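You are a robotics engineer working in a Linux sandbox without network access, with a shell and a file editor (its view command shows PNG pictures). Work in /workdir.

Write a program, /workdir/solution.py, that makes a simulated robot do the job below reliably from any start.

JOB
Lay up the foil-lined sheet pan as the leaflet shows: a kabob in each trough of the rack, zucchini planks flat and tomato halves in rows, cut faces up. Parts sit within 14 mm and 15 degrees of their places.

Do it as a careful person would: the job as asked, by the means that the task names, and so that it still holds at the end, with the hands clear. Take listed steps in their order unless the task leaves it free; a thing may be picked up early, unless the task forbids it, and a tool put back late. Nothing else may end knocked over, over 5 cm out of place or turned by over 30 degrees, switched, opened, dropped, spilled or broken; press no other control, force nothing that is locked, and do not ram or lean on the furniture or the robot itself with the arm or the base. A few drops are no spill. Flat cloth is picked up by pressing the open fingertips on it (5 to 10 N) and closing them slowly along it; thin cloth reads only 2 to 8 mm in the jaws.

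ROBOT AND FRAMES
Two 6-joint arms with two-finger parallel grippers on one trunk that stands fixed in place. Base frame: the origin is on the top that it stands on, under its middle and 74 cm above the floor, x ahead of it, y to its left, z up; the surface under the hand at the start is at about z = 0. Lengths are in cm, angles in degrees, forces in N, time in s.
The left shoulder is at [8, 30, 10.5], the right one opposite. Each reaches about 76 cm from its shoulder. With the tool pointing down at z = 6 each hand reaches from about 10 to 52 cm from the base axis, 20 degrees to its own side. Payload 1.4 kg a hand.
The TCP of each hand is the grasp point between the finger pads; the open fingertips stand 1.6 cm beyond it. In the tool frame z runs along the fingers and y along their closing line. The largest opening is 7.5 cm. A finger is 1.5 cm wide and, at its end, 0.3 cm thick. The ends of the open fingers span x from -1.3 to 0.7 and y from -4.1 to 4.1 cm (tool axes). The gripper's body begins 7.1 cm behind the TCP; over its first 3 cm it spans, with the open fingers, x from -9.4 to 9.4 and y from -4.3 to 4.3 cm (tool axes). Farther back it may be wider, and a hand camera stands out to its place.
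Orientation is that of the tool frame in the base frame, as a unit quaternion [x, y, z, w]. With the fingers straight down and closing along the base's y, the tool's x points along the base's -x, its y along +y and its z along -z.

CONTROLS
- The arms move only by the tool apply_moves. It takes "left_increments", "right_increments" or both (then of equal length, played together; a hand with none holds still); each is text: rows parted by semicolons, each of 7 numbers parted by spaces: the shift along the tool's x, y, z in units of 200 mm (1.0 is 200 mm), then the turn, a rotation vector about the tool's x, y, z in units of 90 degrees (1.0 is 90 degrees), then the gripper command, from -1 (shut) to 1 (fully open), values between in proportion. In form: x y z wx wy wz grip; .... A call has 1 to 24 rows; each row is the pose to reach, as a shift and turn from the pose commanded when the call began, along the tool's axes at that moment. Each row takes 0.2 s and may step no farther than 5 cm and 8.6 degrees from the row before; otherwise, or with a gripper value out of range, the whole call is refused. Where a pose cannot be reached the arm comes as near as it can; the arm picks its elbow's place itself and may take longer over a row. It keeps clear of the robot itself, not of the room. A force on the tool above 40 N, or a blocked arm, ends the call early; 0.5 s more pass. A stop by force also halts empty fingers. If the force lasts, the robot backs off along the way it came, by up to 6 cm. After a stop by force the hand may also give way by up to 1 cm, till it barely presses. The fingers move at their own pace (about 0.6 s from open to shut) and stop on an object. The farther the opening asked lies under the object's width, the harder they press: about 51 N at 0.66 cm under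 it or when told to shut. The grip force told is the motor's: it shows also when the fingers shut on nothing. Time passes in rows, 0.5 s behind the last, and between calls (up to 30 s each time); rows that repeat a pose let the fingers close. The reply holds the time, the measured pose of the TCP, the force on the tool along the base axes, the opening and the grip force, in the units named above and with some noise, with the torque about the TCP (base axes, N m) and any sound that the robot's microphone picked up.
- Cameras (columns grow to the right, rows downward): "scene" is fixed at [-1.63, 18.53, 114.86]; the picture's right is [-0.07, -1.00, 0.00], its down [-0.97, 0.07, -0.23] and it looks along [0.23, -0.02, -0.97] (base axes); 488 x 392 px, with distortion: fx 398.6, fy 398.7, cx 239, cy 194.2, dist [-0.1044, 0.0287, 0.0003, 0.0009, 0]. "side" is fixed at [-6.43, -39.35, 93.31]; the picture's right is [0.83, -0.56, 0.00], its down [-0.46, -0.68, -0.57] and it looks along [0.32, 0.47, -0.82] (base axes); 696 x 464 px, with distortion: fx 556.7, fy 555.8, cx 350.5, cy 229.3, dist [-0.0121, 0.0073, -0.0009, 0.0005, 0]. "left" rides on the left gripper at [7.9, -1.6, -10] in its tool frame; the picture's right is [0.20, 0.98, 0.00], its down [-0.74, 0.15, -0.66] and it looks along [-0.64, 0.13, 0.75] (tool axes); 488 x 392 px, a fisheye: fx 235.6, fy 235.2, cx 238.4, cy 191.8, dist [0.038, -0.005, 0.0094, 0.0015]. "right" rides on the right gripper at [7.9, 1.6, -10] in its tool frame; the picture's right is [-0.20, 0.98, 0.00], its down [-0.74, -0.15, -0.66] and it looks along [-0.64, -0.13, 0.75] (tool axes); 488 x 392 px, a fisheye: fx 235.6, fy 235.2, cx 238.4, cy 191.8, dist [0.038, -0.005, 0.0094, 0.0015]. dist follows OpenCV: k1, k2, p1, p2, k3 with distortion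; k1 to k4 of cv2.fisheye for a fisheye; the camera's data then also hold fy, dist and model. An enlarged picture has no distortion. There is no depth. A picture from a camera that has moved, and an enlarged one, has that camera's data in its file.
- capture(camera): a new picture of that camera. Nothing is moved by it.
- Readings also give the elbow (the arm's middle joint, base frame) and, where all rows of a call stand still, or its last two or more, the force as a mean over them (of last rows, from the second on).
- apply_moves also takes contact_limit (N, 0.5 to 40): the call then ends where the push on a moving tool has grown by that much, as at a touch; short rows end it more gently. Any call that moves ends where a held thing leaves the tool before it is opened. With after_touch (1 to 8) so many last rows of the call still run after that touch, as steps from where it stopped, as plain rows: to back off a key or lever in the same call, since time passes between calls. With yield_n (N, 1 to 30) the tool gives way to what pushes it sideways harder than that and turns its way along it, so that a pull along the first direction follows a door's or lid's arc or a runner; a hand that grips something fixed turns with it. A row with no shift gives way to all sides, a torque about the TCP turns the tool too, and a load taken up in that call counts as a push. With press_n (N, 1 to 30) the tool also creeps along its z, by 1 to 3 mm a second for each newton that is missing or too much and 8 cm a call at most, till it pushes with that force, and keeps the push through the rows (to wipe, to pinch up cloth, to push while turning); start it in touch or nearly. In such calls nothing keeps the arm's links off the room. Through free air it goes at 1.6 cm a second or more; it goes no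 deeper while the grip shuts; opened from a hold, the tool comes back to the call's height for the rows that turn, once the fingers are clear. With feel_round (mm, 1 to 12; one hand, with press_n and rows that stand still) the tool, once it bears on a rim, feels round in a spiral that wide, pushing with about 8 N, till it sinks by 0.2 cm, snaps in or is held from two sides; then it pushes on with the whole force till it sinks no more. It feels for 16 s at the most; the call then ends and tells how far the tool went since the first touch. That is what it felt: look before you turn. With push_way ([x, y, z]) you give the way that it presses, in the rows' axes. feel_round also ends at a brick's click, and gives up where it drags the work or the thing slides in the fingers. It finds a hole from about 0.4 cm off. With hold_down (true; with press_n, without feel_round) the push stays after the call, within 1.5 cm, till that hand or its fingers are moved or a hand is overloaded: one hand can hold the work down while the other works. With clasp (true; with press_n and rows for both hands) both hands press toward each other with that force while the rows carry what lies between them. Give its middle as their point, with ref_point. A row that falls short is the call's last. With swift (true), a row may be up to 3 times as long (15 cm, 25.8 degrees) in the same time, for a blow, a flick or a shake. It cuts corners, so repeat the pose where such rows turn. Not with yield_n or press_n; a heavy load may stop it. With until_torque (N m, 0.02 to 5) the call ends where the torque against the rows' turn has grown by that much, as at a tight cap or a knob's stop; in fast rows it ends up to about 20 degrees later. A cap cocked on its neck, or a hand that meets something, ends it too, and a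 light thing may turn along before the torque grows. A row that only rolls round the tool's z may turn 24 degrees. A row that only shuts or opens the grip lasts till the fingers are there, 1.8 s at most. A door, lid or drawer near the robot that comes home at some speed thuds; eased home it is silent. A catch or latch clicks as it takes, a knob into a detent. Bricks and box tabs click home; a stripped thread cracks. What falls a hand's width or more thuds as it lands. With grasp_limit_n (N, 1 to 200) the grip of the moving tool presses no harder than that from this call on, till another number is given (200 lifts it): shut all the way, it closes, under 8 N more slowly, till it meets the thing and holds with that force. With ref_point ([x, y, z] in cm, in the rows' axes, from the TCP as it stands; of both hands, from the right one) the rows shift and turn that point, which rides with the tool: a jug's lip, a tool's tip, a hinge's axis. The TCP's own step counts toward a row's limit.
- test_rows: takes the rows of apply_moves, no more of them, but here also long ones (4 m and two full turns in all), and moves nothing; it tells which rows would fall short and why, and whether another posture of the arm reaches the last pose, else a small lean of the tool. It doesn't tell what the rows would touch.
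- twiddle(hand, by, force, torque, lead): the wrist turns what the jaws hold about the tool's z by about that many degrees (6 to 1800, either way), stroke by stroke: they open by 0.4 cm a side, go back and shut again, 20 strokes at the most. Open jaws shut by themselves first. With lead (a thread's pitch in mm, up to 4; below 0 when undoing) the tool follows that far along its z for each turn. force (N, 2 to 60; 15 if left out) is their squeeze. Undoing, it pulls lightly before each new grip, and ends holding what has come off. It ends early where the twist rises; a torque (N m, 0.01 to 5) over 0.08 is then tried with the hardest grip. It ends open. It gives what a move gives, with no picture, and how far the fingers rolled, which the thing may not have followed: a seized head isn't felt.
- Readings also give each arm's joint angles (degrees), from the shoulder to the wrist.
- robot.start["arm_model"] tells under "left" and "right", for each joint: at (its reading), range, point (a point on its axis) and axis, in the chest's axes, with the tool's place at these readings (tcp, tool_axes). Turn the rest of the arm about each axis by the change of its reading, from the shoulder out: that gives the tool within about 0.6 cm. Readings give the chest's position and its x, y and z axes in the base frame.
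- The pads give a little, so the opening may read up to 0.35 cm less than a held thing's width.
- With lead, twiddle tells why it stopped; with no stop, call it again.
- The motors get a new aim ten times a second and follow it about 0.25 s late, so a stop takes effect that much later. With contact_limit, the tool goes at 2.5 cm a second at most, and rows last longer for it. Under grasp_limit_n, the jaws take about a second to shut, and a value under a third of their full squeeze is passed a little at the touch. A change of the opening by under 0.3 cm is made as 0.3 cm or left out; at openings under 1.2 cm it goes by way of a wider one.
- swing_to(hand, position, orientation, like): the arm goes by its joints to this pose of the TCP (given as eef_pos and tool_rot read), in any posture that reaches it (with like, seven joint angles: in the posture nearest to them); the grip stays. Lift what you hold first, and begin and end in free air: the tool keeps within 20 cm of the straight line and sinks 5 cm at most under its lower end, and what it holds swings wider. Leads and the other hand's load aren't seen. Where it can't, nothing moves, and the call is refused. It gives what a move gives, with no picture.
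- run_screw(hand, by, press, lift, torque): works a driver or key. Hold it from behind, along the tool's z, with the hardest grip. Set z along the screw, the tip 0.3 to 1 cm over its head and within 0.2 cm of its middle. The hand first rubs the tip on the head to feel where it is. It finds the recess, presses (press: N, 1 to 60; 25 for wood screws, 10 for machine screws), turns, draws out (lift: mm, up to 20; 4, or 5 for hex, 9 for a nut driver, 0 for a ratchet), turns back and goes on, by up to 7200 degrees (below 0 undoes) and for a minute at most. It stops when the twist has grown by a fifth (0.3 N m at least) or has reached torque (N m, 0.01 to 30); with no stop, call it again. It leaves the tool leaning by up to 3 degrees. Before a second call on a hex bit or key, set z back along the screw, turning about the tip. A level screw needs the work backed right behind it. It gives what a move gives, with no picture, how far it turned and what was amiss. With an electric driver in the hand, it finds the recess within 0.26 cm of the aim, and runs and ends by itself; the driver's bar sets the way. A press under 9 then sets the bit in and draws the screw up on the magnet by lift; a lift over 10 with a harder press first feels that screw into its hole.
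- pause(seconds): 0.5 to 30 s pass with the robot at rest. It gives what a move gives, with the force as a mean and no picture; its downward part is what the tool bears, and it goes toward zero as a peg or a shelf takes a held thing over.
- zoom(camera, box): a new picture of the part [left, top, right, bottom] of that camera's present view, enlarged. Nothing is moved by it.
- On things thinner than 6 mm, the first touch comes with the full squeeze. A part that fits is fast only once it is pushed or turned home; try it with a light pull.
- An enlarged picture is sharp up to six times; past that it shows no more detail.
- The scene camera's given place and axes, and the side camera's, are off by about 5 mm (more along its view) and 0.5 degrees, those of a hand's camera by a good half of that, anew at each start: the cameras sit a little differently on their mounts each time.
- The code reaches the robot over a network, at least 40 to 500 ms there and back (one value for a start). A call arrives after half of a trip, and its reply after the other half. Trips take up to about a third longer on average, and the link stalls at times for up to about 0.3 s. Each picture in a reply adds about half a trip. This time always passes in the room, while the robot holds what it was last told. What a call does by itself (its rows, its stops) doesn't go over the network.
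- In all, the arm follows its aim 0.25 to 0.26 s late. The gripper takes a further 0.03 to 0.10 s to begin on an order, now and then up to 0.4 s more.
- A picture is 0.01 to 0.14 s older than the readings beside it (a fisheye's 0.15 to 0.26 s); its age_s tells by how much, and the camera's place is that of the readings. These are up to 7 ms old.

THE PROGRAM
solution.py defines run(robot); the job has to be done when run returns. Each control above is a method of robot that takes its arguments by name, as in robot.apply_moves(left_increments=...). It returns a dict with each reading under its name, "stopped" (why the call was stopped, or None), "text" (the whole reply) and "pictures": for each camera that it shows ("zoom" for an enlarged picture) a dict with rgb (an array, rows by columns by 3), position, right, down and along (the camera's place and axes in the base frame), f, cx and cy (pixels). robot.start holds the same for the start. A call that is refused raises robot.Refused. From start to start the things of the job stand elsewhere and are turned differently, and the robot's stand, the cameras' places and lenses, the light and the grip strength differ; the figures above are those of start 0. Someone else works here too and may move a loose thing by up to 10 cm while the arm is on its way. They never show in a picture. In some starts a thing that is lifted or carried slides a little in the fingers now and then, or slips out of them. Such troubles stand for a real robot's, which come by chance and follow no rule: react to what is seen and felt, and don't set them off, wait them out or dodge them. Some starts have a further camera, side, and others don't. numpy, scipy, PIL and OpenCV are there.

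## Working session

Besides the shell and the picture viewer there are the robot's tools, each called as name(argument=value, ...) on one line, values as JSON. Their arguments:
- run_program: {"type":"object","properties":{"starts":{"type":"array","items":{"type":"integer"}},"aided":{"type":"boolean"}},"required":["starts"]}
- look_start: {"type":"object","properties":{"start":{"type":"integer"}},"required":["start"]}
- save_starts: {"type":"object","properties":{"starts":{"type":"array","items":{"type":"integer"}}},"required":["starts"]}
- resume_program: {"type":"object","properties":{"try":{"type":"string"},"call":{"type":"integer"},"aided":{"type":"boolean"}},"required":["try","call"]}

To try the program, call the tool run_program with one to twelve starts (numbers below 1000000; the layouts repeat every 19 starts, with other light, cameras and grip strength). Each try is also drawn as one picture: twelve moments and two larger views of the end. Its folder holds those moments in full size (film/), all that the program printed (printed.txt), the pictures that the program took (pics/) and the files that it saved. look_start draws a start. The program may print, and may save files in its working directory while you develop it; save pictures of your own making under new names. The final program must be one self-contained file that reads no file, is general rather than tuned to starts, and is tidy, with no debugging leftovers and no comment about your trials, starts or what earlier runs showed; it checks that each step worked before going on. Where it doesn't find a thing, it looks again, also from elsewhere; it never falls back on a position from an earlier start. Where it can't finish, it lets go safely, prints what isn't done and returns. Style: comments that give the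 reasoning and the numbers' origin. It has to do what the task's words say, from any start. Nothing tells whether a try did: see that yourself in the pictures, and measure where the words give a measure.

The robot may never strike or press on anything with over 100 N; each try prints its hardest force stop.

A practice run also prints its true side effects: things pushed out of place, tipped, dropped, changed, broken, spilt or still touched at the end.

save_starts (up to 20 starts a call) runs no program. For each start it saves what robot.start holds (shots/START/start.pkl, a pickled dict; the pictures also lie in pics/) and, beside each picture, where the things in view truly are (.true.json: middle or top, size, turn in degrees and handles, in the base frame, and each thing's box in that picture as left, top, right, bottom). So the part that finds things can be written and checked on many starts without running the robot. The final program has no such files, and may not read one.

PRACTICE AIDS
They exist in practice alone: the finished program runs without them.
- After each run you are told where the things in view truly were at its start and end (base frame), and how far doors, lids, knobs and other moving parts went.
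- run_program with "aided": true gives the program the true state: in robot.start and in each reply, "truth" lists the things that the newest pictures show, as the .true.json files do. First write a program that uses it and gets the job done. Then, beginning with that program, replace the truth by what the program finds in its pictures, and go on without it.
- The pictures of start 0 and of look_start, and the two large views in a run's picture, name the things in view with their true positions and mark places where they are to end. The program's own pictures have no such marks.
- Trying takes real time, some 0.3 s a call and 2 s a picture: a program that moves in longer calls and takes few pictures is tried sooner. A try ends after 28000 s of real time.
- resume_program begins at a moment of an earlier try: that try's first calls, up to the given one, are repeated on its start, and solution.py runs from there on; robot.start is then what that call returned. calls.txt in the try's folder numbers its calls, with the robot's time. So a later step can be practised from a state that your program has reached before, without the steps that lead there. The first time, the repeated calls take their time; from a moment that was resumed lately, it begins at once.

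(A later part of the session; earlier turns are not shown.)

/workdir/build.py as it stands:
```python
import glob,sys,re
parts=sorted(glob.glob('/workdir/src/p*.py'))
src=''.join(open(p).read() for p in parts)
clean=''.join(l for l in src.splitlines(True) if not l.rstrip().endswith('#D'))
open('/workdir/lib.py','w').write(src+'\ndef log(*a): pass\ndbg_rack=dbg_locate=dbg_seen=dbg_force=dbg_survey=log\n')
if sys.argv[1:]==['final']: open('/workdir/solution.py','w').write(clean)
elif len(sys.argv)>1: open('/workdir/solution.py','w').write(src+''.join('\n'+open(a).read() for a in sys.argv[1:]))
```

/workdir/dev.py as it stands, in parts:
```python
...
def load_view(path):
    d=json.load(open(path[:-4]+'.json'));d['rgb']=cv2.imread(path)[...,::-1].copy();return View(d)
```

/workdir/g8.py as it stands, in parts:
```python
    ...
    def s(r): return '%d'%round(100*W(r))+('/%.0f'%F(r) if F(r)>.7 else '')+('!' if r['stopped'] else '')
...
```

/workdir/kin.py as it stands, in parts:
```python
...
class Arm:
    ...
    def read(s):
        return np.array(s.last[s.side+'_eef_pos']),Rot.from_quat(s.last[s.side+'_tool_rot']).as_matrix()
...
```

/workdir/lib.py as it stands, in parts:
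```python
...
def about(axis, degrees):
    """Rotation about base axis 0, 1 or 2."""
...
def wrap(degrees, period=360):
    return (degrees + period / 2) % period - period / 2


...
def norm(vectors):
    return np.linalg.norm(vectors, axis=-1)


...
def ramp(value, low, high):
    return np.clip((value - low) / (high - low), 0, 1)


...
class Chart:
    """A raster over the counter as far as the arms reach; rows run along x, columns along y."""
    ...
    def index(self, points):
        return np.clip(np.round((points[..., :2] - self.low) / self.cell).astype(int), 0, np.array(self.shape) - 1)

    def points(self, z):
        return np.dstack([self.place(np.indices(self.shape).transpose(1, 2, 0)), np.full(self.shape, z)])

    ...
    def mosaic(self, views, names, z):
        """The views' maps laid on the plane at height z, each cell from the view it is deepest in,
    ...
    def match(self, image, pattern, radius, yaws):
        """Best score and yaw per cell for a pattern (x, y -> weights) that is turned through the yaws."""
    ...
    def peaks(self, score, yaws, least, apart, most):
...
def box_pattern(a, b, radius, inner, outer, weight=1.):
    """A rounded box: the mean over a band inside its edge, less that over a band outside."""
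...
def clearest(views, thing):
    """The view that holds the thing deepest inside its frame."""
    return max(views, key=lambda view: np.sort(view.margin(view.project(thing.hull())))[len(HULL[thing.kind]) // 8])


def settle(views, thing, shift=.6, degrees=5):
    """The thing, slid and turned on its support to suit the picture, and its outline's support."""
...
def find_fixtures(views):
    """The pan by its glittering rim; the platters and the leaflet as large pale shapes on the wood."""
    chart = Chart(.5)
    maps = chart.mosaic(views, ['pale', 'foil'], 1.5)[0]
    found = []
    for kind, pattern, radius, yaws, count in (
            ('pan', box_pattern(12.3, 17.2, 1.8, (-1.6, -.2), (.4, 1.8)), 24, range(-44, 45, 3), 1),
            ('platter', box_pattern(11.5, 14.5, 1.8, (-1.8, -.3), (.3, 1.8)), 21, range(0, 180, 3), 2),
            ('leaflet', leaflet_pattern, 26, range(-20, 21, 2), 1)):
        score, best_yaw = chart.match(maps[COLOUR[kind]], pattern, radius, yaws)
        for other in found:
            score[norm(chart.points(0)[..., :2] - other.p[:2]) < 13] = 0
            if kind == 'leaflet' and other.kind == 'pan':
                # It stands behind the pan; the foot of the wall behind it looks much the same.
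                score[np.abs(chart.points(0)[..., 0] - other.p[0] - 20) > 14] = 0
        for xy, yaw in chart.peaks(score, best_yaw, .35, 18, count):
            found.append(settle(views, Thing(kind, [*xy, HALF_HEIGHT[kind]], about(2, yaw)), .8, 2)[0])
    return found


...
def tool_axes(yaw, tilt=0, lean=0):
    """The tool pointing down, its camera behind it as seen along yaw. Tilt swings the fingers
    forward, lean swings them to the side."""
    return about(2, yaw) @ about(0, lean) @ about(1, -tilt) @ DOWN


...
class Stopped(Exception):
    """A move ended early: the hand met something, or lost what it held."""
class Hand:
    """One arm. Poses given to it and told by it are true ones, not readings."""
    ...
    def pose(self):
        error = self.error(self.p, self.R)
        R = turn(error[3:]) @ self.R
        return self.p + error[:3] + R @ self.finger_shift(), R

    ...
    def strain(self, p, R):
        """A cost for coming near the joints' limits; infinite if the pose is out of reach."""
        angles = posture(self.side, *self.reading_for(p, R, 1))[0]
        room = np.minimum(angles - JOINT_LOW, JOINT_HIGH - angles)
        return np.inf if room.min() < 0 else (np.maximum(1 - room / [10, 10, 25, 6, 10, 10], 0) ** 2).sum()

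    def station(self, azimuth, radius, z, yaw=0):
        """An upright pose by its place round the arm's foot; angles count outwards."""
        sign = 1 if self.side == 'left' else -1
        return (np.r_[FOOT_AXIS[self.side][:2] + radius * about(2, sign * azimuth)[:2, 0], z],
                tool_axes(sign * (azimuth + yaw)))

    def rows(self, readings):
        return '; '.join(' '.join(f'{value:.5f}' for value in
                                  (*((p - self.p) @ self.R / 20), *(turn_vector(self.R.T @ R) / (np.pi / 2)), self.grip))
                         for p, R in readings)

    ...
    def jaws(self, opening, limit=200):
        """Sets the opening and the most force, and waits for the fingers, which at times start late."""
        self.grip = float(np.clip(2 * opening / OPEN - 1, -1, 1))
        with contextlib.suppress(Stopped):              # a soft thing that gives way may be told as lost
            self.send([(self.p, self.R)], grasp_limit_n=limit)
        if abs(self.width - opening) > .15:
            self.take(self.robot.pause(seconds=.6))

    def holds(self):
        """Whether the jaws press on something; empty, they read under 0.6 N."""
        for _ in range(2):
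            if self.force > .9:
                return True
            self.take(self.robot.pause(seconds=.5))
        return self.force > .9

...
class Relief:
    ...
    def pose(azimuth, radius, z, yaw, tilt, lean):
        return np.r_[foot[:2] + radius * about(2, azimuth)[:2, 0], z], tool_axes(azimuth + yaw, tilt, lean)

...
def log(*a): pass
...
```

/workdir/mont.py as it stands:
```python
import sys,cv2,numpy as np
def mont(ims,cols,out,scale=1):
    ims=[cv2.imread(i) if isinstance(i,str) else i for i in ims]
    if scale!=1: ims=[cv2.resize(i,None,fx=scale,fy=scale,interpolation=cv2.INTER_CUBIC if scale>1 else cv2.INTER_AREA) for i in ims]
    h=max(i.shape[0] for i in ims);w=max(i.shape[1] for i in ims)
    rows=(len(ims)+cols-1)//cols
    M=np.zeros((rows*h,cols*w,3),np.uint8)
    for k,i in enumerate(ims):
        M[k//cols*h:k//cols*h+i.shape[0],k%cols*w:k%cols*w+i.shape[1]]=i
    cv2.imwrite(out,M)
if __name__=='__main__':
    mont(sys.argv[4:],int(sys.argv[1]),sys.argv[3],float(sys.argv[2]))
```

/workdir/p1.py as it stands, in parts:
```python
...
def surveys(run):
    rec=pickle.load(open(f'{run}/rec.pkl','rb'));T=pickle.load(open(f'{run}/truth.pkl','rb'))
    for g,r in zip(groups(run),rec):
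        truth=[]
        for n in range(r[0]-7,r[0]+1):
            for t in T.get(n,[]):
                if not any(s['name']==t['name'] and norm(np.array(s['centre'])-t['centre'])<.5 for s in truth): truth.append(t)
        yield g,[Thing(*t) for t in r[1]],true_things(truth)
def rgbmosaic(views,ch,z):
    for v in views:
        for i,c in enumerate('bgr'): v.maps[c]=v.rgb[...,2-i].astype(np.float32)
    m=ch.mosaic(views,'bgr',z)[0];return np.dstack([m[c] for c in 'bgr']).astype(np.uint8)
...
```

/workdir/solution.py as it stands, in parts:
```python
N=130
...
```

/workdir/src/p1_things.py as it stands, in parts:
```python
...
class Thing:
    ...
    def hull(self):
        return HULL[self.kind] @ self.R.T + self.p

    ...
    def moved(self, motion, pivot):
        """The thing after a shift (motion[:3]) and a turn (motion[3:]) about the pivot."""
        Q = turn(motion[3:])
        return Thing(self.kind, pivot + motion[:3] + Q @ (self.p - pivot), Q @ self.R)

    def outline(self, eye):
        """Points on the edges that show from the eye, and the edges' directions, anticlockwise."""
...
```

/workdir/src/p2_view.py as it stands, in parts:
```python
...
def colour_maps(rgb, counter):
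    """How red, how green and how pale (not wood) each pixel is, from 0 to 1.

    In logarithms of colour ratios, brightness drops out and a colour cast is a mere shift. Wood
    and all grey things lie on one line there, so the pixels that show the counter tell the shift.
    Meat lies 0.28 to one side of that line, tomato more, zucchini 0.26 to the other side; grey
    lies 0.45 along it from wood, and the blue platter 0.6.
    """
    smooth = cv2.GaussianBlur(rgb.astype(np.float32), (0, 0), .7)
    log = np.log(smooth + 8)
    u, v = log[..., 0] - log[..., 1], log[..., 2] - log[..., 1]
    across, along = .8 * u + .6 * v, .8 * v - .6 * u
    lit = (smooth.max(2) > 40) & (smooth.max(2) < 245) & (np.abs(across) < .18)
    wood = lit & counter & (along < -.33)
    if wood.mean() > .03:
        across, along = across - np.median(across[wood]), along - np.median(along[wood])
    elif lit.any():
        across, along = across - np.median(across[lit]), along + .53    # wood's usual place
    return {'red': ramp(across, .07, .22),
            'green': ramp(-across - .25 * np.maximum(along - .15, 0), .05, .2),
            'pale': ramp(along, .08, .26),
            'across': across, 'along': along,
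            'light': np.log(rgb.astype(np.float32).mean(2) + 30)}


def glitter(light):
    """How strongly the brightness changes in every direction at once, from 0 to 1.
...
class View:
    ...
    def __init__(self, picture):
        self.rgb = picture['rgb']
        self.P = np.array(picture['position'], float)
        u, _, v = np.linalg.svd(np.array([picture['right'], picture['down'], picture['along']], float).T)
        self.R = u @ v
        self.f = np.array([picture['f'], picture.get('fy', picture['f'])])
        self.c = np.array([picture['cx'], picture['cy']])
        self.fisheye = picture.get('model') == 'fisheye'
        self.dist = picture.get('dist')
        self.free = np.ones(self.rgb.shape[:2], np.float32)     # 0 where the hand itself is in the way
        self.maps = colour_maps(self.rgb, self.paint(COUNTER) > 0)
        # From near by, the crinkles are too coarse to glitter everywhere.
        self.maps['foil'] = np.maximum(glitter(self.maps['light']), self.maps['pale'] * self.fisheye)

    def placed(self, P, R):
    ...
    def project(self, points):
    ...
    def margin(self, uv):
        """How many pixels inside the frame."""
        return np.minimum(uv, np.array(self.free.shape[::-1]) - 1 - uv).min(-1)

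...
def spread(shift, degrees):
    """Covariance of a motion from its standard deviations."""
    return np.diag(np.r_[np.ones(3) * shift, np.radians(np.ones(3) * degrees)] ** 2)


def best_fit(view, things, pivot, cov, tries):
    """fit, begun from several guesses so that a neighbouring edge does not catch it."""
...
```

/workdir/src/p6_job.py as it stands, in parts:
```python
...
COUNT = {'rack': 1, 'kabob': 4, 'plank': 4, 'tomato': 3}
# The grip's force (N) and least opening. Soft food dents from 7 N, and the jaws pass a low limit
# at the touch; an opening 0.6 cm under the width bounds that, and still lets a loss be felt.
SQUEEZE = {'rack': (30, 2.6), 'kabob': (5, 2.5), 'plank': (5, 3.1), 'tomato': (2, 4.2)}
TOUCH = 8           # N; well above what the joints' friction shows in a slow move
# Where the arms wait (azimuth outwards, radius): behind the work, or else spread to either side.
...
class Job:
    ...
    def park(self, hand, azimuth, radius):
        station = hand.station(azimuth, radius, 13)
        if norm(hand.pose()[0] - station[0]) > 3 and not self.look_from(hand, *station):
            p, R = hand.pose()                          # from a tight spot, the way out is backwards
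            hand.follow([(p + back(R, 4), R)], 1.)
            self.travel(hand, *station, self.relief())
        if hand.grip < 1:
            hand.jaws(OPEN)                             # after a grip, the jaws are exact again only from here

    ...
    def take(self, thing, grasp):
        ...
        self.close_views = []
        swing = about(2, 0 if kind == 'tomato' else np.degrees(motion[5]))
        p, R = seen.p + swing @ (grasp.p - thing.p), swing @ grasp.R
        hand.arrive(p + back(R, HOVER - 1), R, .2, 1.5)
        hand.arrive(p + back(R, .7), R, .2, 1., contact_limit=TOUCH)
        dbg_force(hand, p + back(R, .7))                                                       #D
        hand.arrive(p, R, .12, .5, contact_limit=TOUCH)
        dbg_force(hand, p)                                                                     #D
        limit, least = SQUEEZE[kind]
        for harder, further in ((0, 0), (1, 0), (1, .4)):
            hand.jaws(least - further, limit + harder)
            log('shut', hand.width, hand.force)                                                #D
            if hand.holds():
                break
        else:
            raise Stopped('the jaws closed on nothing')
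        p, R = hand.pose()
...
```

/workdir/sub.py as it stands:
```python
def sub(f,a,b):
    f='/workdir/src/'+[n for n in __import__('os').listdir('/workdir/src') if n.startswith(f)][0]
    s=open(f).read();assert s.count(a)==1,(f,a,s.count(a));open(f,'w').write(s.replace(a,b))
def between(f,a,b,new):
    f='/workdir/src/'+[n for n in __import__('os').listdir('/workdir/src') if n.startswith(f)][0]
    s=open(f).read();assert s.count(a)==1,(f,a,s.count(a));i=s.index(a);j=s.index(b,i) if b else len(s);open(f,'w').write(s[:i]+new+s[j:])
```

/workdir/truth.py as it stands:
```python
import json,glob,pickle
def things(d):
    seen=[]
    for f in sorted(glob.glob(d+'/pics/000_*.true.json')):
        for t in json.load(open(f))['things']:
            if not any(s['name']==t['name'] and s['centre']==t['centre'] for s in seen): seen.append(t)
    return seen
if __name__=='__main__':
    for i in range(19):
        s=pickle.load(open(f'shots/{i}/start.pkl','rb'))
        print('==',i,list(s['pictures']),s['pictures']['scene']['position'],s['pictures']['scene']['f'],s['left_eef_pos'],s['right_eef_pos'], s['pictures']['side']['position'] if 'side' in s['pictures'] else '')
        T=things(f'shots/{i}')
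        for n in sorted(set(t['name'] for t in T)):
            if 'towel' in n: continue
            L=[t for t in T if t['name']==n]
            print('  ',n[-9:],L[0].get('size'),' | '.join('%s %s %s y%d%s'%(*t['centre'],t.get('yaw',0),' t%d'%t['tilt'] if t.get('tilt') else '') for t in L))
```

```bash
cd /workdir
python3 - <<'E'
from sub import *
sub('p4','''    def holds(self):''','''    def creep(self, width):
        """Closes on a soft thing of about that width, with 2 to 6 N.

        A force limit is passed too far at the touch for that, and jaws that stall above the asked
        opening press on hard. So they go by their least step: 0.21 cm is made as 0.3, which
        leaves them just under what is asked and adds about 4 N on a tomato.
        """
        self.jaws(width + .3)
        self.jaws(width - .02)
        for _ in range(4):
            if self.force < 1.6:
                self.jaws(self.width - .21)

    def holds(self):''')
between('p6','''        limit, least = SQUEEZE[kind]''','''        p, R = hand.pose()
        seen = seen.moved(np.r_[np.zeros(5)''','''        if kind == 'tomato':
            hand.creep(GRIPS[kind][0])
        else:
            hand.jaws(*SQUEEZE[kind])
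        log('shut', hand.width, hand.force)                                                    #D
        if not hand.holds():
            raise Stopped('the jaws closed on nothing')
''')
between('p6','''# The grip's force (N) and least opening.''','''TOUCH = 8''','''# The grip's least opening and its force (N). Food dents from 7 N, and the jaws pass a low limit
# at the touch; an opening 0.6 cm under the width bounds that, and still lets a loss be felt.
SQUEEZE = {'rack': (2.6, 30), 'kabob': (2.5, 5), 'plank': (3.1, 5)}
''')
E
sed -n '/def take(self, thing/,/def inspect/p' src/p6_job.py | tail -22; cat sub.py; grep -o "^ *[0-9]* *[0-9]* survey\|pan([^)]*)" runs/027_start5/log.txt | paste - - | head -50 | awk '{printf "%s:%s %s %s | ",$2,$4,$5,$6}'
```

```text
        swing = about(2, 0 if kind == 'tomato' else np.degrees(motion[5]))
        p, R = seen.p + swing @ (grasp.p - thing.p), swing @ grasp.R
        hand.arrive(p + back(R, HOVER - 1), R, .2, 1.5)
        hand.arrive(p + back(R, .7), R, .2, 1., contact_limit=TOUCH)
        dbg_force(hand, p + back(R, .7))                                                       #D
        hand.arrive(p, R, .12, .5, contact_limit=TOUCH)
        dbg_force(hand, p)                                                                     #D
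        if kind == 'tomato':
            hand.creep(GRIPS[kind][0])
        else:
            hand.jaws(*SQUEEZE[kind])
        log('shut', hand.width, hand.force)                                                    #D
        if not hand.holds():
            raise Stopped('the jaws closed on nothing')
        p, R = hand.pose()
        seen = seen.moved(np.r_[np.zeros(5), np.radians(grasp.skew)], p + R[:, 2])
        held = Thing(kind, (seen.p - p) @ R, R.T @ seen.R)
        held.p[1] = -grasp.style.across                 # the jaws centre it
        hand.follow([(p + LIFT * UP, R), (p + LIFT * UP + back(R, HOVER - LIFT), R)], 1.)
        return self.inspect(hand, held)[0]

    def inspect(self, hand, held):
def sub(f,a,b):
    f='/workdir/src/'+[n for n in __import__('os').listdir('/workdir/src') if n.startswith(f)][0]
    s=open(f).read();assert s.count(a)==1,(f,a,s.count(a));open(f,'w').write(s.replace(a,b))
def between(f,a,b,new):
    f='/workdir/src/'+[n for n in __import__('os').listdir('/workdir/src') if n.startswith(f)][0]
    s=open(f).read();assert s.count(a)==1,(f,a,s.count(a));i=s.index(a);j=s.index(b,i) if b else len(s);open(f,'w').write(s[:i]+new+s[j:])
11:pan(37.1 -3.1 0) | 38:pan(37.1 -3.1 0) | 68:pan(37.1 -3.1 0) | 99:pan(37.1 -3.1 0) | 129:pan(37.1 -3.1 0) | 161:pan(37.1 -3.1 0) | 191:pan(37.1 -3.1 0) | 219:pan(37.1 -3.1 0) | 249:pan(37.1 -3.1 0) | 277:pan(37.1 -3.1 0) | 312:pan(37.1 -3.1 0) | 342:pan(37.1 -3.1 0) | 371:pan(37.0 -1.7 0) | 399:pan(37.0 -1.7 0) | 427:pan(37.0 -1.7 0) | 459:pan(37.0 -1.7 0) | 489:pan(37.1 -3.1 0) | 518:pan(37.0 -1.7 0) | 549:pan(37.0 -1.7 0) | 579:pan(37.1 -3.1 0) | 612:pan(37.0 -1.7 0) | 642:pan(37.1 -3.1 0) | 670:pan(37.1 -3.1 0) | 703:pan(37.2 -3.1 0) | 732:pan(37.2 -3.1 0) | 762:pan(37.2 -3.1 0) | 790:pan(37.2 -3.1 0)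 | 819:pan(37.1 -1.7 0) | 849:pan(37.1 -1.7 0) | 878:pan(37.1 -1.7 0) | 910:pan(37.1 -1.7 0) | 939:pan(37.0 -1.7 0) | 969:pan(37.1 -1.7 0) | 999:pan(37.0 -1.7 0) | 1027:pan(37.0 -1.7 0) | 1056:pan(37.0 -1.7 0) | 1086:pan(37.0 -1.7 0) | 1114:pan(37.0 -1.7 0) | 1145:pan(37.0 -1.7 0) | 1173:pan(37.0 -1.7 0) | 1201:pan(37.0 -1.7 0) | 1230:pan(37.0 -1.7 0) | 1259:pan(37.0 -1.7 0) | 1290:pan(37.0 -1.7 0) | 
```

```bash
cd /workdir && python3 build.py && cat > q1.py <<'E'
from p1 import *
S=list(surveys('runs/027_start5'));ims=[]
for i in (11,12):
    g,found,truth=S[i]
    views=[load_view(f) for f in g[:6]];pan=[t for t in truth if t.kind=='pan'][0];fp=[t for t in found if t.kind=='pan'][0]
    print(pan.p,pan.yaw,fp.p)
    ch=Chart(.08,pan.p[:2]-(17,23),pan.p[:2]+(17,23));im=rgbmosaic(views,ch,2.2)
    foil=ch.mosaic(views,['foil'],2.2)[0]['foil'];fo=np.dstack([foil*255]*3).astype(np.uint8)
    P=fp.outline(views[0].P)[0];r=P-views[0].P;P=views[0].P+r*((2.2-views[0].P[2])/r[:,2:])
    for q in ch.index(P): cv2.circle(fo,(int(q[1]),int(q[0])),2,(255,0,255),-1)
    ims+= [im[::-1,::-1],fo[::-1,::-1]]
    print([round(float(np.sort(v.margin(v.project(fp.hull())))[4])) for v in views])
mont(ims,2,'v/m.png')
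E
python3 q1.py; cat dev.py
```

```text
[38.6 -2.9  1.2] 1.0 [37.09 -3.13  1.2 ]
[-147, -66, -249, -178, -11, -302]
[38.6 -2.9  1.2] 1.0 [37.03 -1.72  1.2 ]
[-157, -66, -238, -190, -11, -290]
import pickle,glob,os,time
import lib
from lib import *
from mont import mont
np.set_printoptions(suppress=True,linewidth=170,precision=2)
def kind_of(n):
    for k in('tomato','plank','rack','kabob','platter','pan','leaflet','towel'):
        if k in n: return k
def true_things(T):
    out=[]
    for t in T:
        k=kind_of(t['name'])
        if k in(None,'towel'): continue
        R=about(2,t['yaw']);p=np.array(t['centre'],float)
        if k=='leaflet': R=about(2,t['yaw']+90);p=p-9*R[:,0];p[2]=0
        out.append(Thing(k,p,R))
    return out
def draw(view,things,im=None,col=(255,0,255)):
    im=view.rgb[...,::-1].copy() if im is None else im
    for t in things:
        for u in view.project(t.outline(view.P)[0]):
            if abs(u).max()<3000: cv2.circle(im,(int(u[0]*8),int(u[1]*8)),5,col,-1,cv2.LINE_AA,3)
    return im
import json
def load_view(path):
    d=json.load(open(path[:-4]+'.json'));d['rgb']=cv2.imread(path)[...,::-1].copy();return View(d)
```

View /workdir/v/m.png

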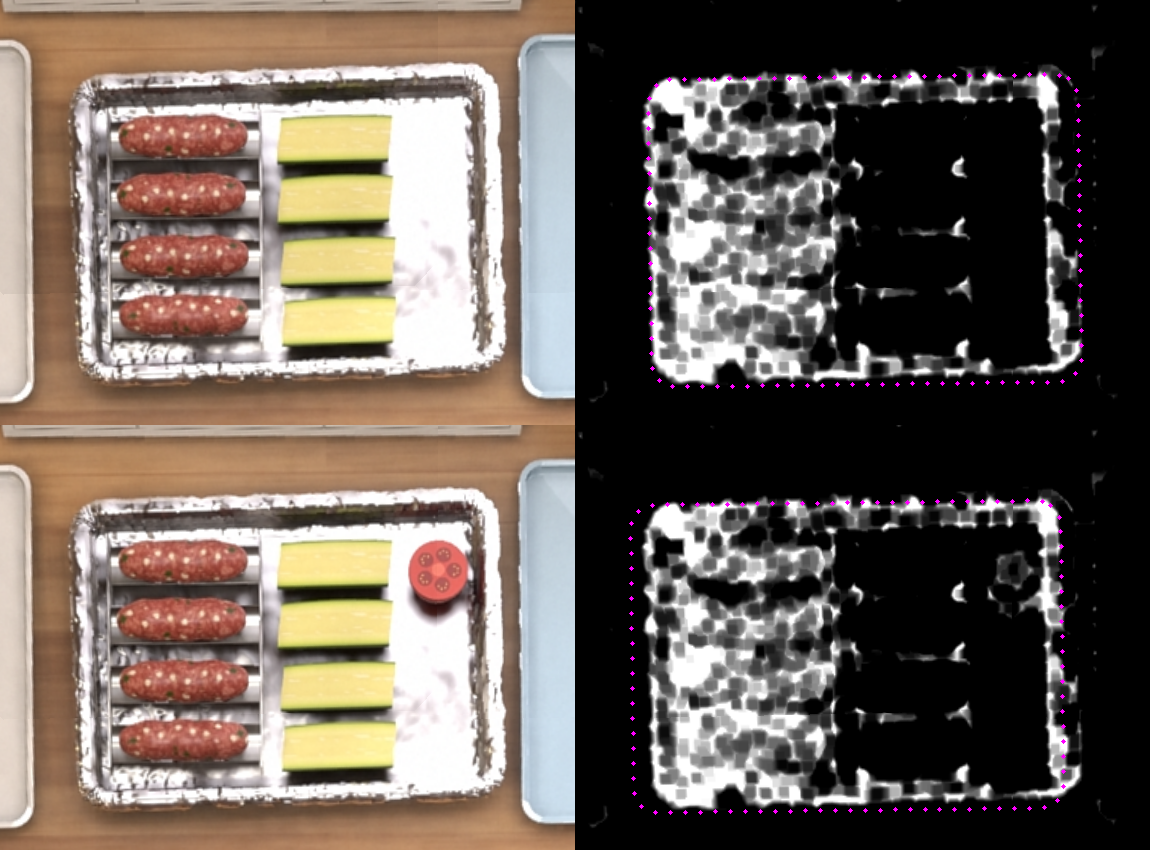

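```bash
cd /workdir && cat > q2.py <<'E'
from p1 import *
import sys
for run in sorted(glob.glob('runs/011*')+glob.glob('runs/020*')+glob.glob('runs/027*')):
    S=list(surveys(run));S=S[:18:2] if len(S)>9 else S;E={k:[] for k in 'ABC'}
    for g,found,truth in S:
        views=[load_view(f) for f in g[:6]];pan=[t for t in truth if t.kind=='pan']
        if not pan: continue
        pan=pan[0]
        off=[]
        for t in found:
            c=[s for s in truth if s.kind==t.kind and t.kind in FOOD and norm((s.p-t.p)[:2])<2.5]
            if c: off.append((c[0].p,(t.p-c[0].p)[:2]))
        A=np.array([[1,*(p[:2]-pan.p[:2])] for p,_ in off]);off=np.linalg.solve(A.T@A+np.diag([0,100,100]),A.T@np.array([d for _,d in off]))[0]
        chart=Chart(.5);m=chart.mosaic(views,['foil'],1.5)[0]['foil']
        sc,by=chart.match(m,box_pattern(12.3,17.2,1.8,(-1.6,-.2),(.4,1.8)),24,range(-44,45,3))
        xy,yaw=next(chart.peaks(sc,by,0,18,1));t0=Thing('pan',[*xy,1.2],about(2,yaw))
        def err(t): return np.r_[(t.p-pan.p)[:2]-off,wrap(t.yaw-pan.yaw,180)]
        E['A'].append(err(settle(views,t0,.8,2)[0]))
        for v in views: v.maps['foil']=np.maximum(v.maps['foil'],v.maps['pale'])
        E['B'].append(err(settle(views,t0,.8,2)[0]))
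        v=clearest(views,t0);mo=best_fit(v,[t0],t0.p,spread([1,1,.01],[.01,.01,2]),6)[0]
        E['C'].append(err(t0.moved(mo,t0.p)))
    print(run[5:],*['%s mean %s max %s |'%(k,np.mean(e,0).round(2),np.abs(e).max(0).round(1)) for k,e in E.items()])
E
python3 q2.py
```

```text
011_start0 A mean [ 0.16 -0.12 -0.69] max [0.2 0.1 0.7] | B mean [ 0.35 -0.29 -0.87] max [0.4 0.3 1. ] | C mean [ 0.36 -0.3  -0.9 ] max [0.4 0.3 1. ] |
011_start14 A mean [ 0.07 -0.01  1.13] max [0.1 0.  1.1] | B mean [ 0.21 -0.07  0.06] max [0.2 0.1 0.1] | C mean [ 0.21 -0.08  0.03] max [0.2 0.1 0.1] |
011_start6 A mean [ 0.09 -0.07  0.76] max [0.1 0.1 0.8] | B mean [ 0.28 -0.21  0.47] max [0.3 0.3 0.5] | C mean [ 0.3  -0.22  0.54] max [0.4 0.3 0.6] |
020_start1 A mean [ 0.08 -0.05 -0.3 ] max [0.1 0.1 0.4] | B mean [ 0.5  -0.14 -0.61] max [0.5 0.2 0.7] | C mean [ 0.5  -0.15 -0.6 ] max [0.5 0.2 0.7] |
020_start3 A mean [ 0.02 -0.14 -0.29] max [0.1 0.2 0.4] | B mean [ 0.31 -0.17 -0.34] max [0.3 0.3 0.4] | C mean [ 0.32 -0.18 -0.34] max [0.3 0.3 0.4] |
020_start4 A mean [ 0.07 -0.09  0.15] max [0.1 0.1 0.2] | B mean [ 0.18 -0.24  0.16] max [0.2 0.3 0.3] | C mean [ 0.17 -0.24  0.14] max [0.2 0.3 0.2] |
027_start0 A mean [ 0.2  -0.12 -0.71] max [0.2 0.2 0.8] | B mean [ 0.39 -0.31 -0.87] max [0.4 0.3 1. ] | C mean [ 0.4  -0.32 -0.9 ] max [0.4 0.4 1. ] |
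027_start2 A mean [-0.01 -0.1  -0.46] max [0.1 0.1 0.5] | B mean [ 0.25 -0.22 -0.61] max [0.3 0.3 0.7] | C mean [ 0.25 -0.22 -0.61] max [0.3 0.3 0.7] |
027_start3 A mean [ 0.02 -0.12 -0.28] max [0.1 0.2 0.3] | B mean [ 0.32 -0.16 -0.32] max [0.3 0.2 0.4] | C mean [ 0.32 -0.16 -0.33] max [0.3 0.2 0.4] |
027_start5 A mean [-0.49  0.12 -0.19] max [0.5 1.2 0.4] | B mean [ 0.27 -0.09  0.84] max [0.3 0.1 0.9] | C mean [ 0.28 -0.09  0.83] max [0.3 0.1 0.9] |
```

```bash
cd /workdir && python3 - <<'E'
s=open('q2.py').read()
i=s.index("        E['A'].append");j=s.index("    print(run[5:]")
s=s[:i]+'''        G=[v.maps['foil'] for v in views]
        for k,f in (('A',lambda v:cv2.erode(v.maps['pale'],np.ones((5,5)))),('B',lambda v:ramp(v.rgb.min(2).astype(np.float32),170,230)),('C',lambda v:ramp(v.maps['along'],.25,.4))):
            for v,g0 in zip(views,G): v.maps['foil']=np.maximum(g0,f(v)).astype(np.float32)
            E[k].append(err(settle(views,t0,.8,2)[0]))
'''+s[j:]
open('q2.py','w').write(s.replace('S[:18:2]','S[:18:3]'))
E
python3 q2.py
```

```text
011_start0 A mean [ 0.17 -0.12 -0.73] max [0.2 0.1 0.8] | B mean [ 0.23 -0.14 -0.77] max [0.3 0.2 0.8] | C mean [ 0.23 -0.17 -0.76] max [0.3 0.2 0.8] |
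011_start14 A mean [0.07 0.01 0.95] max [0.1 0.  1. ] | B mean [ 0.12 -0.03  0.9 ] max [0.1 0.  0.9] | C mean [ 0.16 -0.07  0.81] max [0.2 0.1 0.8] |
011_start6 A mean [ 0.11 -0.03  0.77] max [0.1 0.1 0.8] | B mean [ 0.17 -0.13  0.6 ] max [0.2 0.2 0.7] | C mean [ 0.17 -0.14  0.63] max [0.2 0.2 0.7] |
020_start1 A mean [ 0.08 -0.19 -0.21] max [0.1 0.2 0.3] | B mean [ 0.08 -0.06 -0.28] max [0.1 0.1 0.3] | C mean [ 0.12 -0.13 -0.34] max [0.2 0.2 0.4] |
020_start3 A mean [ 0.06 -0.1  -0.22] max [0.1 0.1 0.3] | B mean [ 0.02 -0.14 -0.32] max [0.1 0.2 0.4] | C mean [ 0.08 -0.14 -0.22] max [0.1 0.2 0.2] |
020_start4 A mean [ 0.08 -0.07  0.18] max [0.1 0.1 0.2] | B mean [ 0.12 -0.1   0.16] max [0.2 0.1 0.2] | C mean [ 0.15 -0.15  0.18] max [0.2 0.2 0.2] |
027_start0 A mean [ 0.2  -0.12 -0.75] max [0.2 0.2 0.8] | B mean [ 0.27 -0.14 -0.76] max [0.3 0.2 0.8] | C mean [ 0.27 -0.17 -0.77] max [0.3 0.2 0.8] |
027_start2 A mean [ 0.02 -0.1  -0.39] max [0.  0.1 0.5] | B mean [-0.01 -0.09 -0.42] max [0.1 0.1 0.5] | C mean [ 0.05 -0.14 -0.53] max [0.1 0.2 0.6] |
027_start3 A mean [ 0.07 -0.09 -0.21] max [0.1 0.1 0.2] | B mean [ 0.02 -0.12 -0.3 ] max [0.1 0.2 0.3] | C mean [ 0.09 -0.13 -0.2 ] max [0.1 0.2 0.2] |
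027_start5 A mean [ 0.01 -0.08  0.98] max [0.1 0.1 1. ] | B mean [-0.03 -0.    1.  ] max [0.1 0.  1.1] | C mean [ 0.09 -0.08  0.91] max [0.1 0.1 0.9] |
```

```bash
cd /workdir && python3 - <<'E'
from sub import *
sub('p2','''        # From near by, the crinkles are too coarse to glitter everywhere.
        self.maps['foil'] = np.maximum(glitter(self.maps['light']), self.maps['pale'] * self.fisheye)
''','''        # Foil is merely pale where it glares or is seen from near by. From afar, the blur makes
        # pale things seem about 2 pixels larger.
        pale = self.maps['pale'] if self.fisheye else cv2.erode(self.maps['pale'], np.ones((5, 5)))
        self.maps['foil'] = np.maximum(self.maps['glitter'], pale)
''')
sub('p2','''    return {'red': ramp(across, .07, .22),
            'green': ramp(-across - .25 * np.maximum(along - .15, 0), .05, .2),
            'pale': ramp(along, .08, .26),
            'across': across, 'along': along,
            'light': np.log(rgb.astype(np.float32).mean(2) + 30)}
''','''    light = np.log(rgb.astype(np.float32).mean(2) + 30)
    return {'red': ramp(across, .07, .22),
            'green': ramp(-across - .25 * np.maximum(along - .15, 0), .05, .2),
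            'pale': ramp(along, .08, .26),
            'light': light, 'glitter': glitter(light)}
''')
sub('p3','''    maps = chart.mosaic(views, ['pale', 'foil'], 1.5)[0]
''','''    maps = chart.mosaic(views, ['pale', 'foil', 'glitter'], 1.5)[0]
    maps['foil'] = (maps['foil'] + maps['glitter']) / 2                 # a platter is pale too
''')
E
grep -n "'across'\|'along'\]" src/*.py | head; python3 build.py; cat > q3.py <<'E'
from p1 import *
for run in sorted(glob.glob('runs/011*')+glob.glob('runs/020*')+glob.glob('runs/027*')):
    S=list(surveys(run));S=S[:18:4] if len(S)>9 else S;o=[]
    for g,found,truth in S:
        views=[load_view(f) for f in g[:6]];pan=[t for t in truth if t.kind=='pan'][0]
        chart=Chart(.5);m=chart.mosaic(views,['foil','glitter'],1.5)[0];m=(m['foil']+m['glitter'])/2
        sc,by=chart.match(m,box_pattern(12.3,17.2,1.8,(-1.6,-.2),(.4,1.8)),24,range(-44,45,3))
        d=norm(chart.points(0)[...,:2]-pan.p[:2]);xy,yaw=next(chart.peaks(sc,by,0,18,1))
        f=[t for t in find_fixtures(views) if t.kind=='pan'][0]
        o.append('%.2f/%.2f r%.1f (%.1f %.1f)'%(sc.max(),sc[d>5].max(),norm(xy-f.p[:2]),*(f.p-pan.p)[:2]))
    print(run[5:],*o)
E
python3 q3.py
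```

```text
src/p2_view.py:55:        u, _, v = np.linalg.svd(np.array([picture['right'], picture['down'], picture['along']], float).T)
011_start0 0.78/0.46 r0.3 (-0.1 0.5) 0.77/0.47 r0.3 (-0.1 0.4) 0.81/0.46 r0.3 (-0.1 0.5) 0.80/0.46 r0.3 (-0.1 0.5) 0.80/0.46 r0.3 (-0.1 0.5) 0.80/0.46 r0.3 (-0.1 0.5)
011_start14 0.70/0.38 r0.2 (-1.1 0.1) 0.74/0.38 r0.2 (-1.1 0.1) 0.74/0.39 r0.5 (-1.1 0.1) 0.74/0.39 r0.5 (-1.1 0.1)
011_start6 0.88/0.48 r0.3 (0.6 0.4) 0.82/0.44 r0.2 (0.6 0.4) 0.82/0.44 r0.2 (0.6 0.4) 0.84/0.44 r0.2 (0.6 0.4)
020_start1 0.75/0.46 r0.1 (0.1 -0.1) 0.78/0.46 r0.4 (0.2 -0.0) 0.79/0.46 r0.4 (0.2 -0.0) 0.79/0.44 r0.4 (0.2 -0.0) 0.79/0.44 r0.4 (0.2 -0.0)
020_start3 0.76/0.41 r0.2 (-0.3 0.8) 0.82/0.42 r0.2 (-0.3 0.7) 0.83/0.42 r0.2 (-0.3 0.7) 0.83/0.42 r0.2 (-0.3 0.7) 0.83/0.42 r0.2 (-0.3 0.7)
020_start4 0.89/0.48 r0.4 (0.0 -0.5) 0.91/0.46 r0.5 (0.0 -0.5) 0.91/0.46 r0.4 (0.0 -0.5) 0.91/0.46 r0.5 (0.0 -0.5) 0.91/0.46 r0.4 (0.0 -0.5)
027_start0 0.78/0.47 r0.3 (-0.1 0.5) 0.80/0.46 r0.3 (-0.1 0.5) 0.80/0.44 r0.3 (-0.1 0.5) 0.80/0.43 r0.3 (-0.1 0.5)
027_start2 0.74/0.44 r0.3 (-0.5 -0.4) 0.76/0.43 r0.3 (-0.5 -0.5) 0.77/0.43 r0.3 (-0.5 -0.5) 0.78/0.43 r0.3 (-0.5 -0.5) 0.78/0.43 r0.3 (-0.5 -0.5)
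027_start3 0.76/0.41 r0.2 (-0.3 0.8) 0.82/0.42 r0.2 (-0.3 0.7) 0.82/0.41 r0.2 (-0.3 0.7) 0.83/0.42 r0.2 (-0.3 0.7)
027_start5 0.57/0.34 r0.4 (-1.0 -0.1) 0.59/0.32 r0.4 (-1.0 -0.1) 0.57/0.31 r0.4 (-1.0 -0.1) 0.57/0.32 r0.4 (-1.0 -0.2) 0.58/0.32 r0.5 (-1.1 -0.2)
```

```bash
cd /workdir && cat c6.py; cat c9.py; grep -n -B8 -A22 "shut 2.98 0.0" runs/027_start5/log.txt | cut -c1-200 | head -50
```

```text
from dev import *
from truth import things
import sys
class FR:
    def __init__(s,st): s.start=st
def layout(n):
    st=pickle.load(open(f'shots/{n}/start.pkl','rb'));J=Job(FR(st));T=things(f'shots/{n}');J.things=true_things(T)
    pan=J.all('pan')[0]
    if not J.all('leaflet'): J.things+=[t for t in find_fixtures([J.scene]) if t.kind=='leaflet' and abs(t.p[0]-pan.p[0]-18)<4 and abs(t.p[1]-pan.p[1])<4] or [Thing('leaflet',[pan.p[0]+18,pan.p[1],0],np.eye(3))]
    J.things=[rest(J.things,t.kind,t.p[:2],t.yaw) if t.kind in STEPS else t for t in J.things]
    tw=[t for t in T if 'towel' in t['name']]
    if tw: J.towel=grid(np.arange(-9,9,.2),np.arange(-9,9,.2),[0])+tw[0]['centre']
    for t in J.things:
        if t.kind in FOOD: J.towel=J.towel[norm(J.towel[:,None,:2]-t.hull()[:,:2]).min(1)>2.5]
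    for h in J.hands: h.p,h.R=h.station(125,22,13)
    return J
def dry(J,verbose=True):
    for k in range(24):
        t0=time.time();m=J.next_move()
        if m is None: break
        _,thing,take,put,place=m;h=take.hand
        J.things=J.others(thing)+[place]
        r=route(h,(put.p+back(put.R,max(7-put.p[2],1)),put.R),h.station(125,22,13),J.relief(),finger_points(5),2)
        relay=not any(norm(place.p-q.p)<.1 for q in J.places(thing.kind))
        if verbose and (relay or take.cost+put.cost>2 or not r or time.time()-t0>8): print(thing.kind,thing.p[:2],'RELAY %s'%place.p[:2] if relay else '',h.side[0],np.array(take.style),np.array([tool_angles(take.R)[2],take.skew,take.opening,take.cost,put.cost]),'' if r else 'NOHOME',round(time.time()-t0,1))
    print(k,'moves',end=' ');J.report()
if __name__=='__main__':
  for n in map(int,sys.argv[1:]):
    J=layout(n);print('==',n);dry(J)
from c6 import *
J=layout(8)
for k in range(24):
    m=J.next_move()
    if m is None: break
    _,thing,take,put,place=m
    print(k,thing.kind,thing.p,round(thing.yaw),'->',place.p,take.hand.side,np.array(take.style),take.cost,put.cost,flush=True)
    if k>=8: pickle.dump([(t.kind,t.p,t.R) for t in J.things],open(f'/tmp/l8_{k}.pkl','wb'))
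    J.things=J.others(thing)+[place]
    if k>11: break
136- 530 284   TEXT right hand out of reach, approached as far as the arm can: row 2 (row 2: the arm would meet the robot's body; short by 0.9 cm and 0.0 degrees)
137- 531 285   TEXT right hand out of reach, approached as far as the arm can: row 1 (row 1: the arm would meet the robot's body; short by 0.9 cm and 0.0 degrees)
138- 532 286   TEXT right hand out of reach, approached as far as the arm can: row 1 (row 1: the arm would meet the robot's body; short by 0.9 cm and 0.0 degrees)
139- 532 286   at [ 0.11 -0.06  0.89] F [-0.5, -0.1, -0.4]
140- 533 287   TEXT right hand out of reach, approached as far as the arm can: row 1 (row 1: the arm would meet the robot's body; short by 0.4 cm and 0.0 degrees)
141- 534 288   TEXT right hand out of reach, approached as far as the arm can: row 1 (row 1: the arm would meet the robot's body; short by 0.4 cm and 0.0 degrees)
142- 535 289   TEXT right hand out of reach, approached as far as the arm can: row 1 (row 1: the arm would meet the robot's body; short by 0.4 cm and 0.0 degrees)
143- 535 289   at [ 0.18 -0.1   1.59] F [0.1, -1.2, -0.2]
144: 537 290 shut 2.98 0.0
145- 541 293 shut 2.98 0.1
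146- 544 296 shut 2.59 0.1
147- 550 301 opened 3.29
148- 561 312 rack [37.3   5.22  1.7 ] 89.83 match 2.27 truth [([38.4, 5.3, 1.7], 90.0)]
149- 561 312 survey kab(30.1 5.3 90) kab(34.9 5.3 89) kab(44.4 5.4 90) kab(39.8 5.5 90) lea(55.6 -0.9 0) pan(37.1 -3.1 0) pla(34.7 -7.0 91) pla(44.4 -6.7 91) pla(15.6 -28.3 67) pla(39.4 -6.7 91) pla(3
150- 561 312 MOVE plank [ 15.62 -28.32   0.9 ] 67.72 -> [29.76 -6.89  1.3 ] right [0.   7.   0.   0.   0.75] lean 7.0 skew 0 4.3 2.72 1.45
151- 577 316   locate right m [-0.13 -0.03 -0.12  0.31  0.28  0.26] score 20.4 sd 0.2
152- 577 316   seen plank [ 15.52 -28.55   1.  ] m [-0.1  -0.22  0.1   0.37 -0.04 -1.66] support 0.7
153- 581 319   at [ 0.07 -0.04  0.09] F [0.2, -0.2, 0.3]
154- 584 321   at [-0.01  0.06 -0.06] F [0.6, -0.7, -0.2]
155- 587 323 shut 3.53 7.0
156- 589 325   seen plank [ 0.16 -0.32  1.5 ] m [-0.07 -0.01 -0.03 -0.5   1.32  0.63] support 0.86
157- 595 327   seen plank [ 0.09 -0.27  1.45] m [-0.09  0.04 -0.04  0.11  1.32  0.77] support 0.7
158- 595 327   locate right m [-0.06 -0.07  0.11 -0.24  0.08  0.45] score 55.14 sd 0.19
159- 595 327   pan support [0.31 0.28]
160- 598 329   at [-0.11 -0.08  0.02] F [-1.5, -0.9, 0.2]
161- 599 330   at [ 0.02 -0.04 -0.07] F [-1.8, -1.0, 0.2]
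162- 601 331 opened 4.22
163- 613 342 rack [37.3   5.21  1.7 ] 89.79 match 2.27 truth [([38.4, 5.3, 1.7], 90.0)]
164- 613 342 survey kab(30.1 5.3 90) kab(34.9 5.3 89) kab(44.4 5.4 90) kab(39.8 5.5 90) lea(55.6 -0.9 0) pan(37.1 -3.1 0) pla(29.8 -7.1 92) pla(44.5 -6.7 91) pla(34.7 -7.0 91) pla(39.5 -6.7 91) pla(38
165- 613 342 MOVE tomato [ 32.21 -39.44   1.55] -0.13 -> [ 43.75 -14.84   1.55] right [0.  0.  0.  0.  1.2] lean 0.0 skew 0 6.6 0.0 0.0
166- 627 345   locate right m [-0.   -0.11  0.12  0.42 -0.18 -0.09] score 24.42 sd 0.2
```

```bash
cd /workdir && grep -n "MOVE plank \[ 15" runs/027_start5/log.txt | cut -c1-200; grep -h "TEXT" runs/0{11,20,27}*/log.txt | sed 's/^ *[0-9]* *[0-9]* *//' | sed 's/[0-9.]\+/N/g' | sort | uniq -c | sort -rn | head; cat > t1.py <<'E'
def run(robot):
    import pickle,re
    out=[];rng=np.random.default_rng(0)
    hands=[Hand(robot,s) for s in('left','right')]
    for k in range(420):
        h=hands[k%2];sign=1 if k%2==0 else -1
        az,yaw,tilt,lean=rng.uniform(-110,110),rng.uniform(-100,100),rng.choice([0,0,-10,10,-20,20,-30,30]),rng.choice([0,0,0,-14,14])
        poses=[]
        for f in (.33,.66,1):
            p,R=h.station(az*f,30,14,0);poses.append((p,R))
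        R=tool_axes(sign*(az+yaw),tilt,lean)
        p=h.station(az,28,8)[0];poses.append((p,R))
        for r in np.r_[26,22,np.arange(19,4,-1.)]:
            p=h.station(az,r,1.8)[0]
            if h.strain(p,R)<np.inf: poses.append((p,R))
        if len(poses)<6: continue
        r=robot.test_rows(**{h.side+'_increments':h.rows(poses)})
        out.append((h.side,poses,r['text']))
        if k<2: print(r.keys(),r['text'][:900])
    pickle.dump(out,open('reach.pkl','wb'))
E
python3 build.py; (cat lib.py; cat t1.py) > solution.py
```

```text
133: 512 277 MOVE plank [ 15.63 -28.32   0.9 ] 67.68 -> [29.75 -6.88  1.3 ] right [0.   7.   0.   0.   0.75] lean 7.0 skew 0 5.7 2.58 1.45
150: 561 312 MOVE plank [ 15.62 -28.32   0.9 ] 67.72 -> [29.76 -6.89  1.3 ] right [0.   7.   0.   0.   0.75] lean 7.0 skew 0 4.3 2.72 1.45
      6 TEXT right hand out of reach, approached as far as the arm can: row N (row N: the arm would meet the robot's body; short by N cm and N degrees)
      1 TEXT left hand out of reach, approached as far as the arm can: row N (row N: joint N at its end (N is at the shoulder); short by N cm and N degrees)
```

run_program(starts=[5], aided=true)

```text
start 5: the program ran to its end; ended at 97 s after 420 calls; force stops 0; side effects: none; picture: runs/033_start5/film.png
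truly, at the start (base frame, cm): foil-lined sheet pan middle [38.6, -2.9, 1.2], turned 1.0 degrees; kabob rack middle [26.0, 34.9, 1.8], turned 144.0 degrees; shaped beef kabob middle [43.5, 47.0, 1.5], turned 124.0 degrees; zucchini plank middle [13.3, -4.8, 0.9], turned -83.0 degrees; shaped beef kabob middle [61.8, 32.9, 1.5], turned 70.0 degrees; zucchini plank middle [16.2, -28.3, 0.9], turned -115.0 degrees; shaped beef kabob middle [46.9, 26.8, 1.9], turned 2.0 degrees; zucchini plank middle [42.7, -29.2, 1.3], turned -88.0 degrees; shaped beef kabob middle [46.3, 21.4, 1.9], turned -2.0 degrees; zucchini plank middle [49.3, -28.4, 1.3], turned -95.0 degrees; tomato half middle [32.8, -39.5, 1.6], turned -94.0 degrees; tomato half middle [42.0, -52.8, 1.2], turned -136.0 degrees; tomato half middle [65.5, -31.0, 1.2], turned -125.0 degrees; meat platter middle [39.4, 29.5, 0.6], turned -90.0 degrees; vegetable platter middle [39.4, -33.5, 0.6], turned -90.0 degrees; checked tea towel middle [35.6, -64.0, 1.8], its own corners [[32.6, -56.0, 0.1], [26.8, -61.8, 1.8], [42.5, -74.5, 0.1], [49.5, -59.7, 0.1]], 33% lying open
truly, at the end (base frame, cm): foil-lined sheet pan middle [38.6, -2.9, 1.2], turned 1.0 degrees; kabob rack middle [26.0, 34.9, 1.8], turned 144.0 degrees; shaped beef kabob middle [43.5, 47.0, 1.5], turned 124.0 degrees; zucchini plank middle [13.3, -4.8, 0.9], turned -83.0 degrees; shaped beef kabob middle [61.8, 32.9, 1.5], turned 70.0 degrees; zucchini plank middle [16.2, -28.3, 0.9], turned -115.0 degrees; shaped beef kabob middle [46.9, 26.8, 1.9], turned 2.0 degrees; zucchini plank middle [42.7, -29.2, 1.3], turned -88.0 degrees; shaped beef kabob middle [46.3, 21.4, 1.9], turned -2.0 degrees; zucchini plank middle [49.3, -28.4,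 1.3], turned -95.0 degrees; tomato half middle [32.8, -39.5, 1.6], turned -94.0 degrees; tomato half middle [42.0, -52.8, 1.2], turned -136.0 degrees; tomato half middle [65.5, -31.0, 1.2], turned -125.0 degrees; meat platter middle [39.4, 29.5, 0.6], turned -90.0 degrees; vegetable platter middle [39.4, -33.5, 0.6], turned -90.0 degrees; checked tea towel middle [35.6, -64.0, 1.8], its own corners [[32.6, -56.0, 0.1], [26.8, -61.8, 1.8], [42.5, -74.5, 0.1], [49.5, -59.7, 0.1]], 33% lying open
dict_keys(['stopped', 'text', 'left hand would fall short', 'truth', 'pictures']) left hand would fall short: row 15, 16, 17, 18, 19, 20, 21 (row 15: the arm would meet the robot's body; short by 1.3 cm and 0.0 degrees; no clear posture reaches the last pose from here)
dict_keys(['stopped', 'text', 'right hand would fall short', 'truth', 'pictures']) right hand would fall short: row 3, 4, 5, 6, 7, 8, 9, 10, 11, 12, 13, 14, 15, 16, 17, 18, 19 (row 3: the arm would meet the robot's body; short by 7.4 cm and 14.0 degrees; no clear posture reaches the last pose from here)
```

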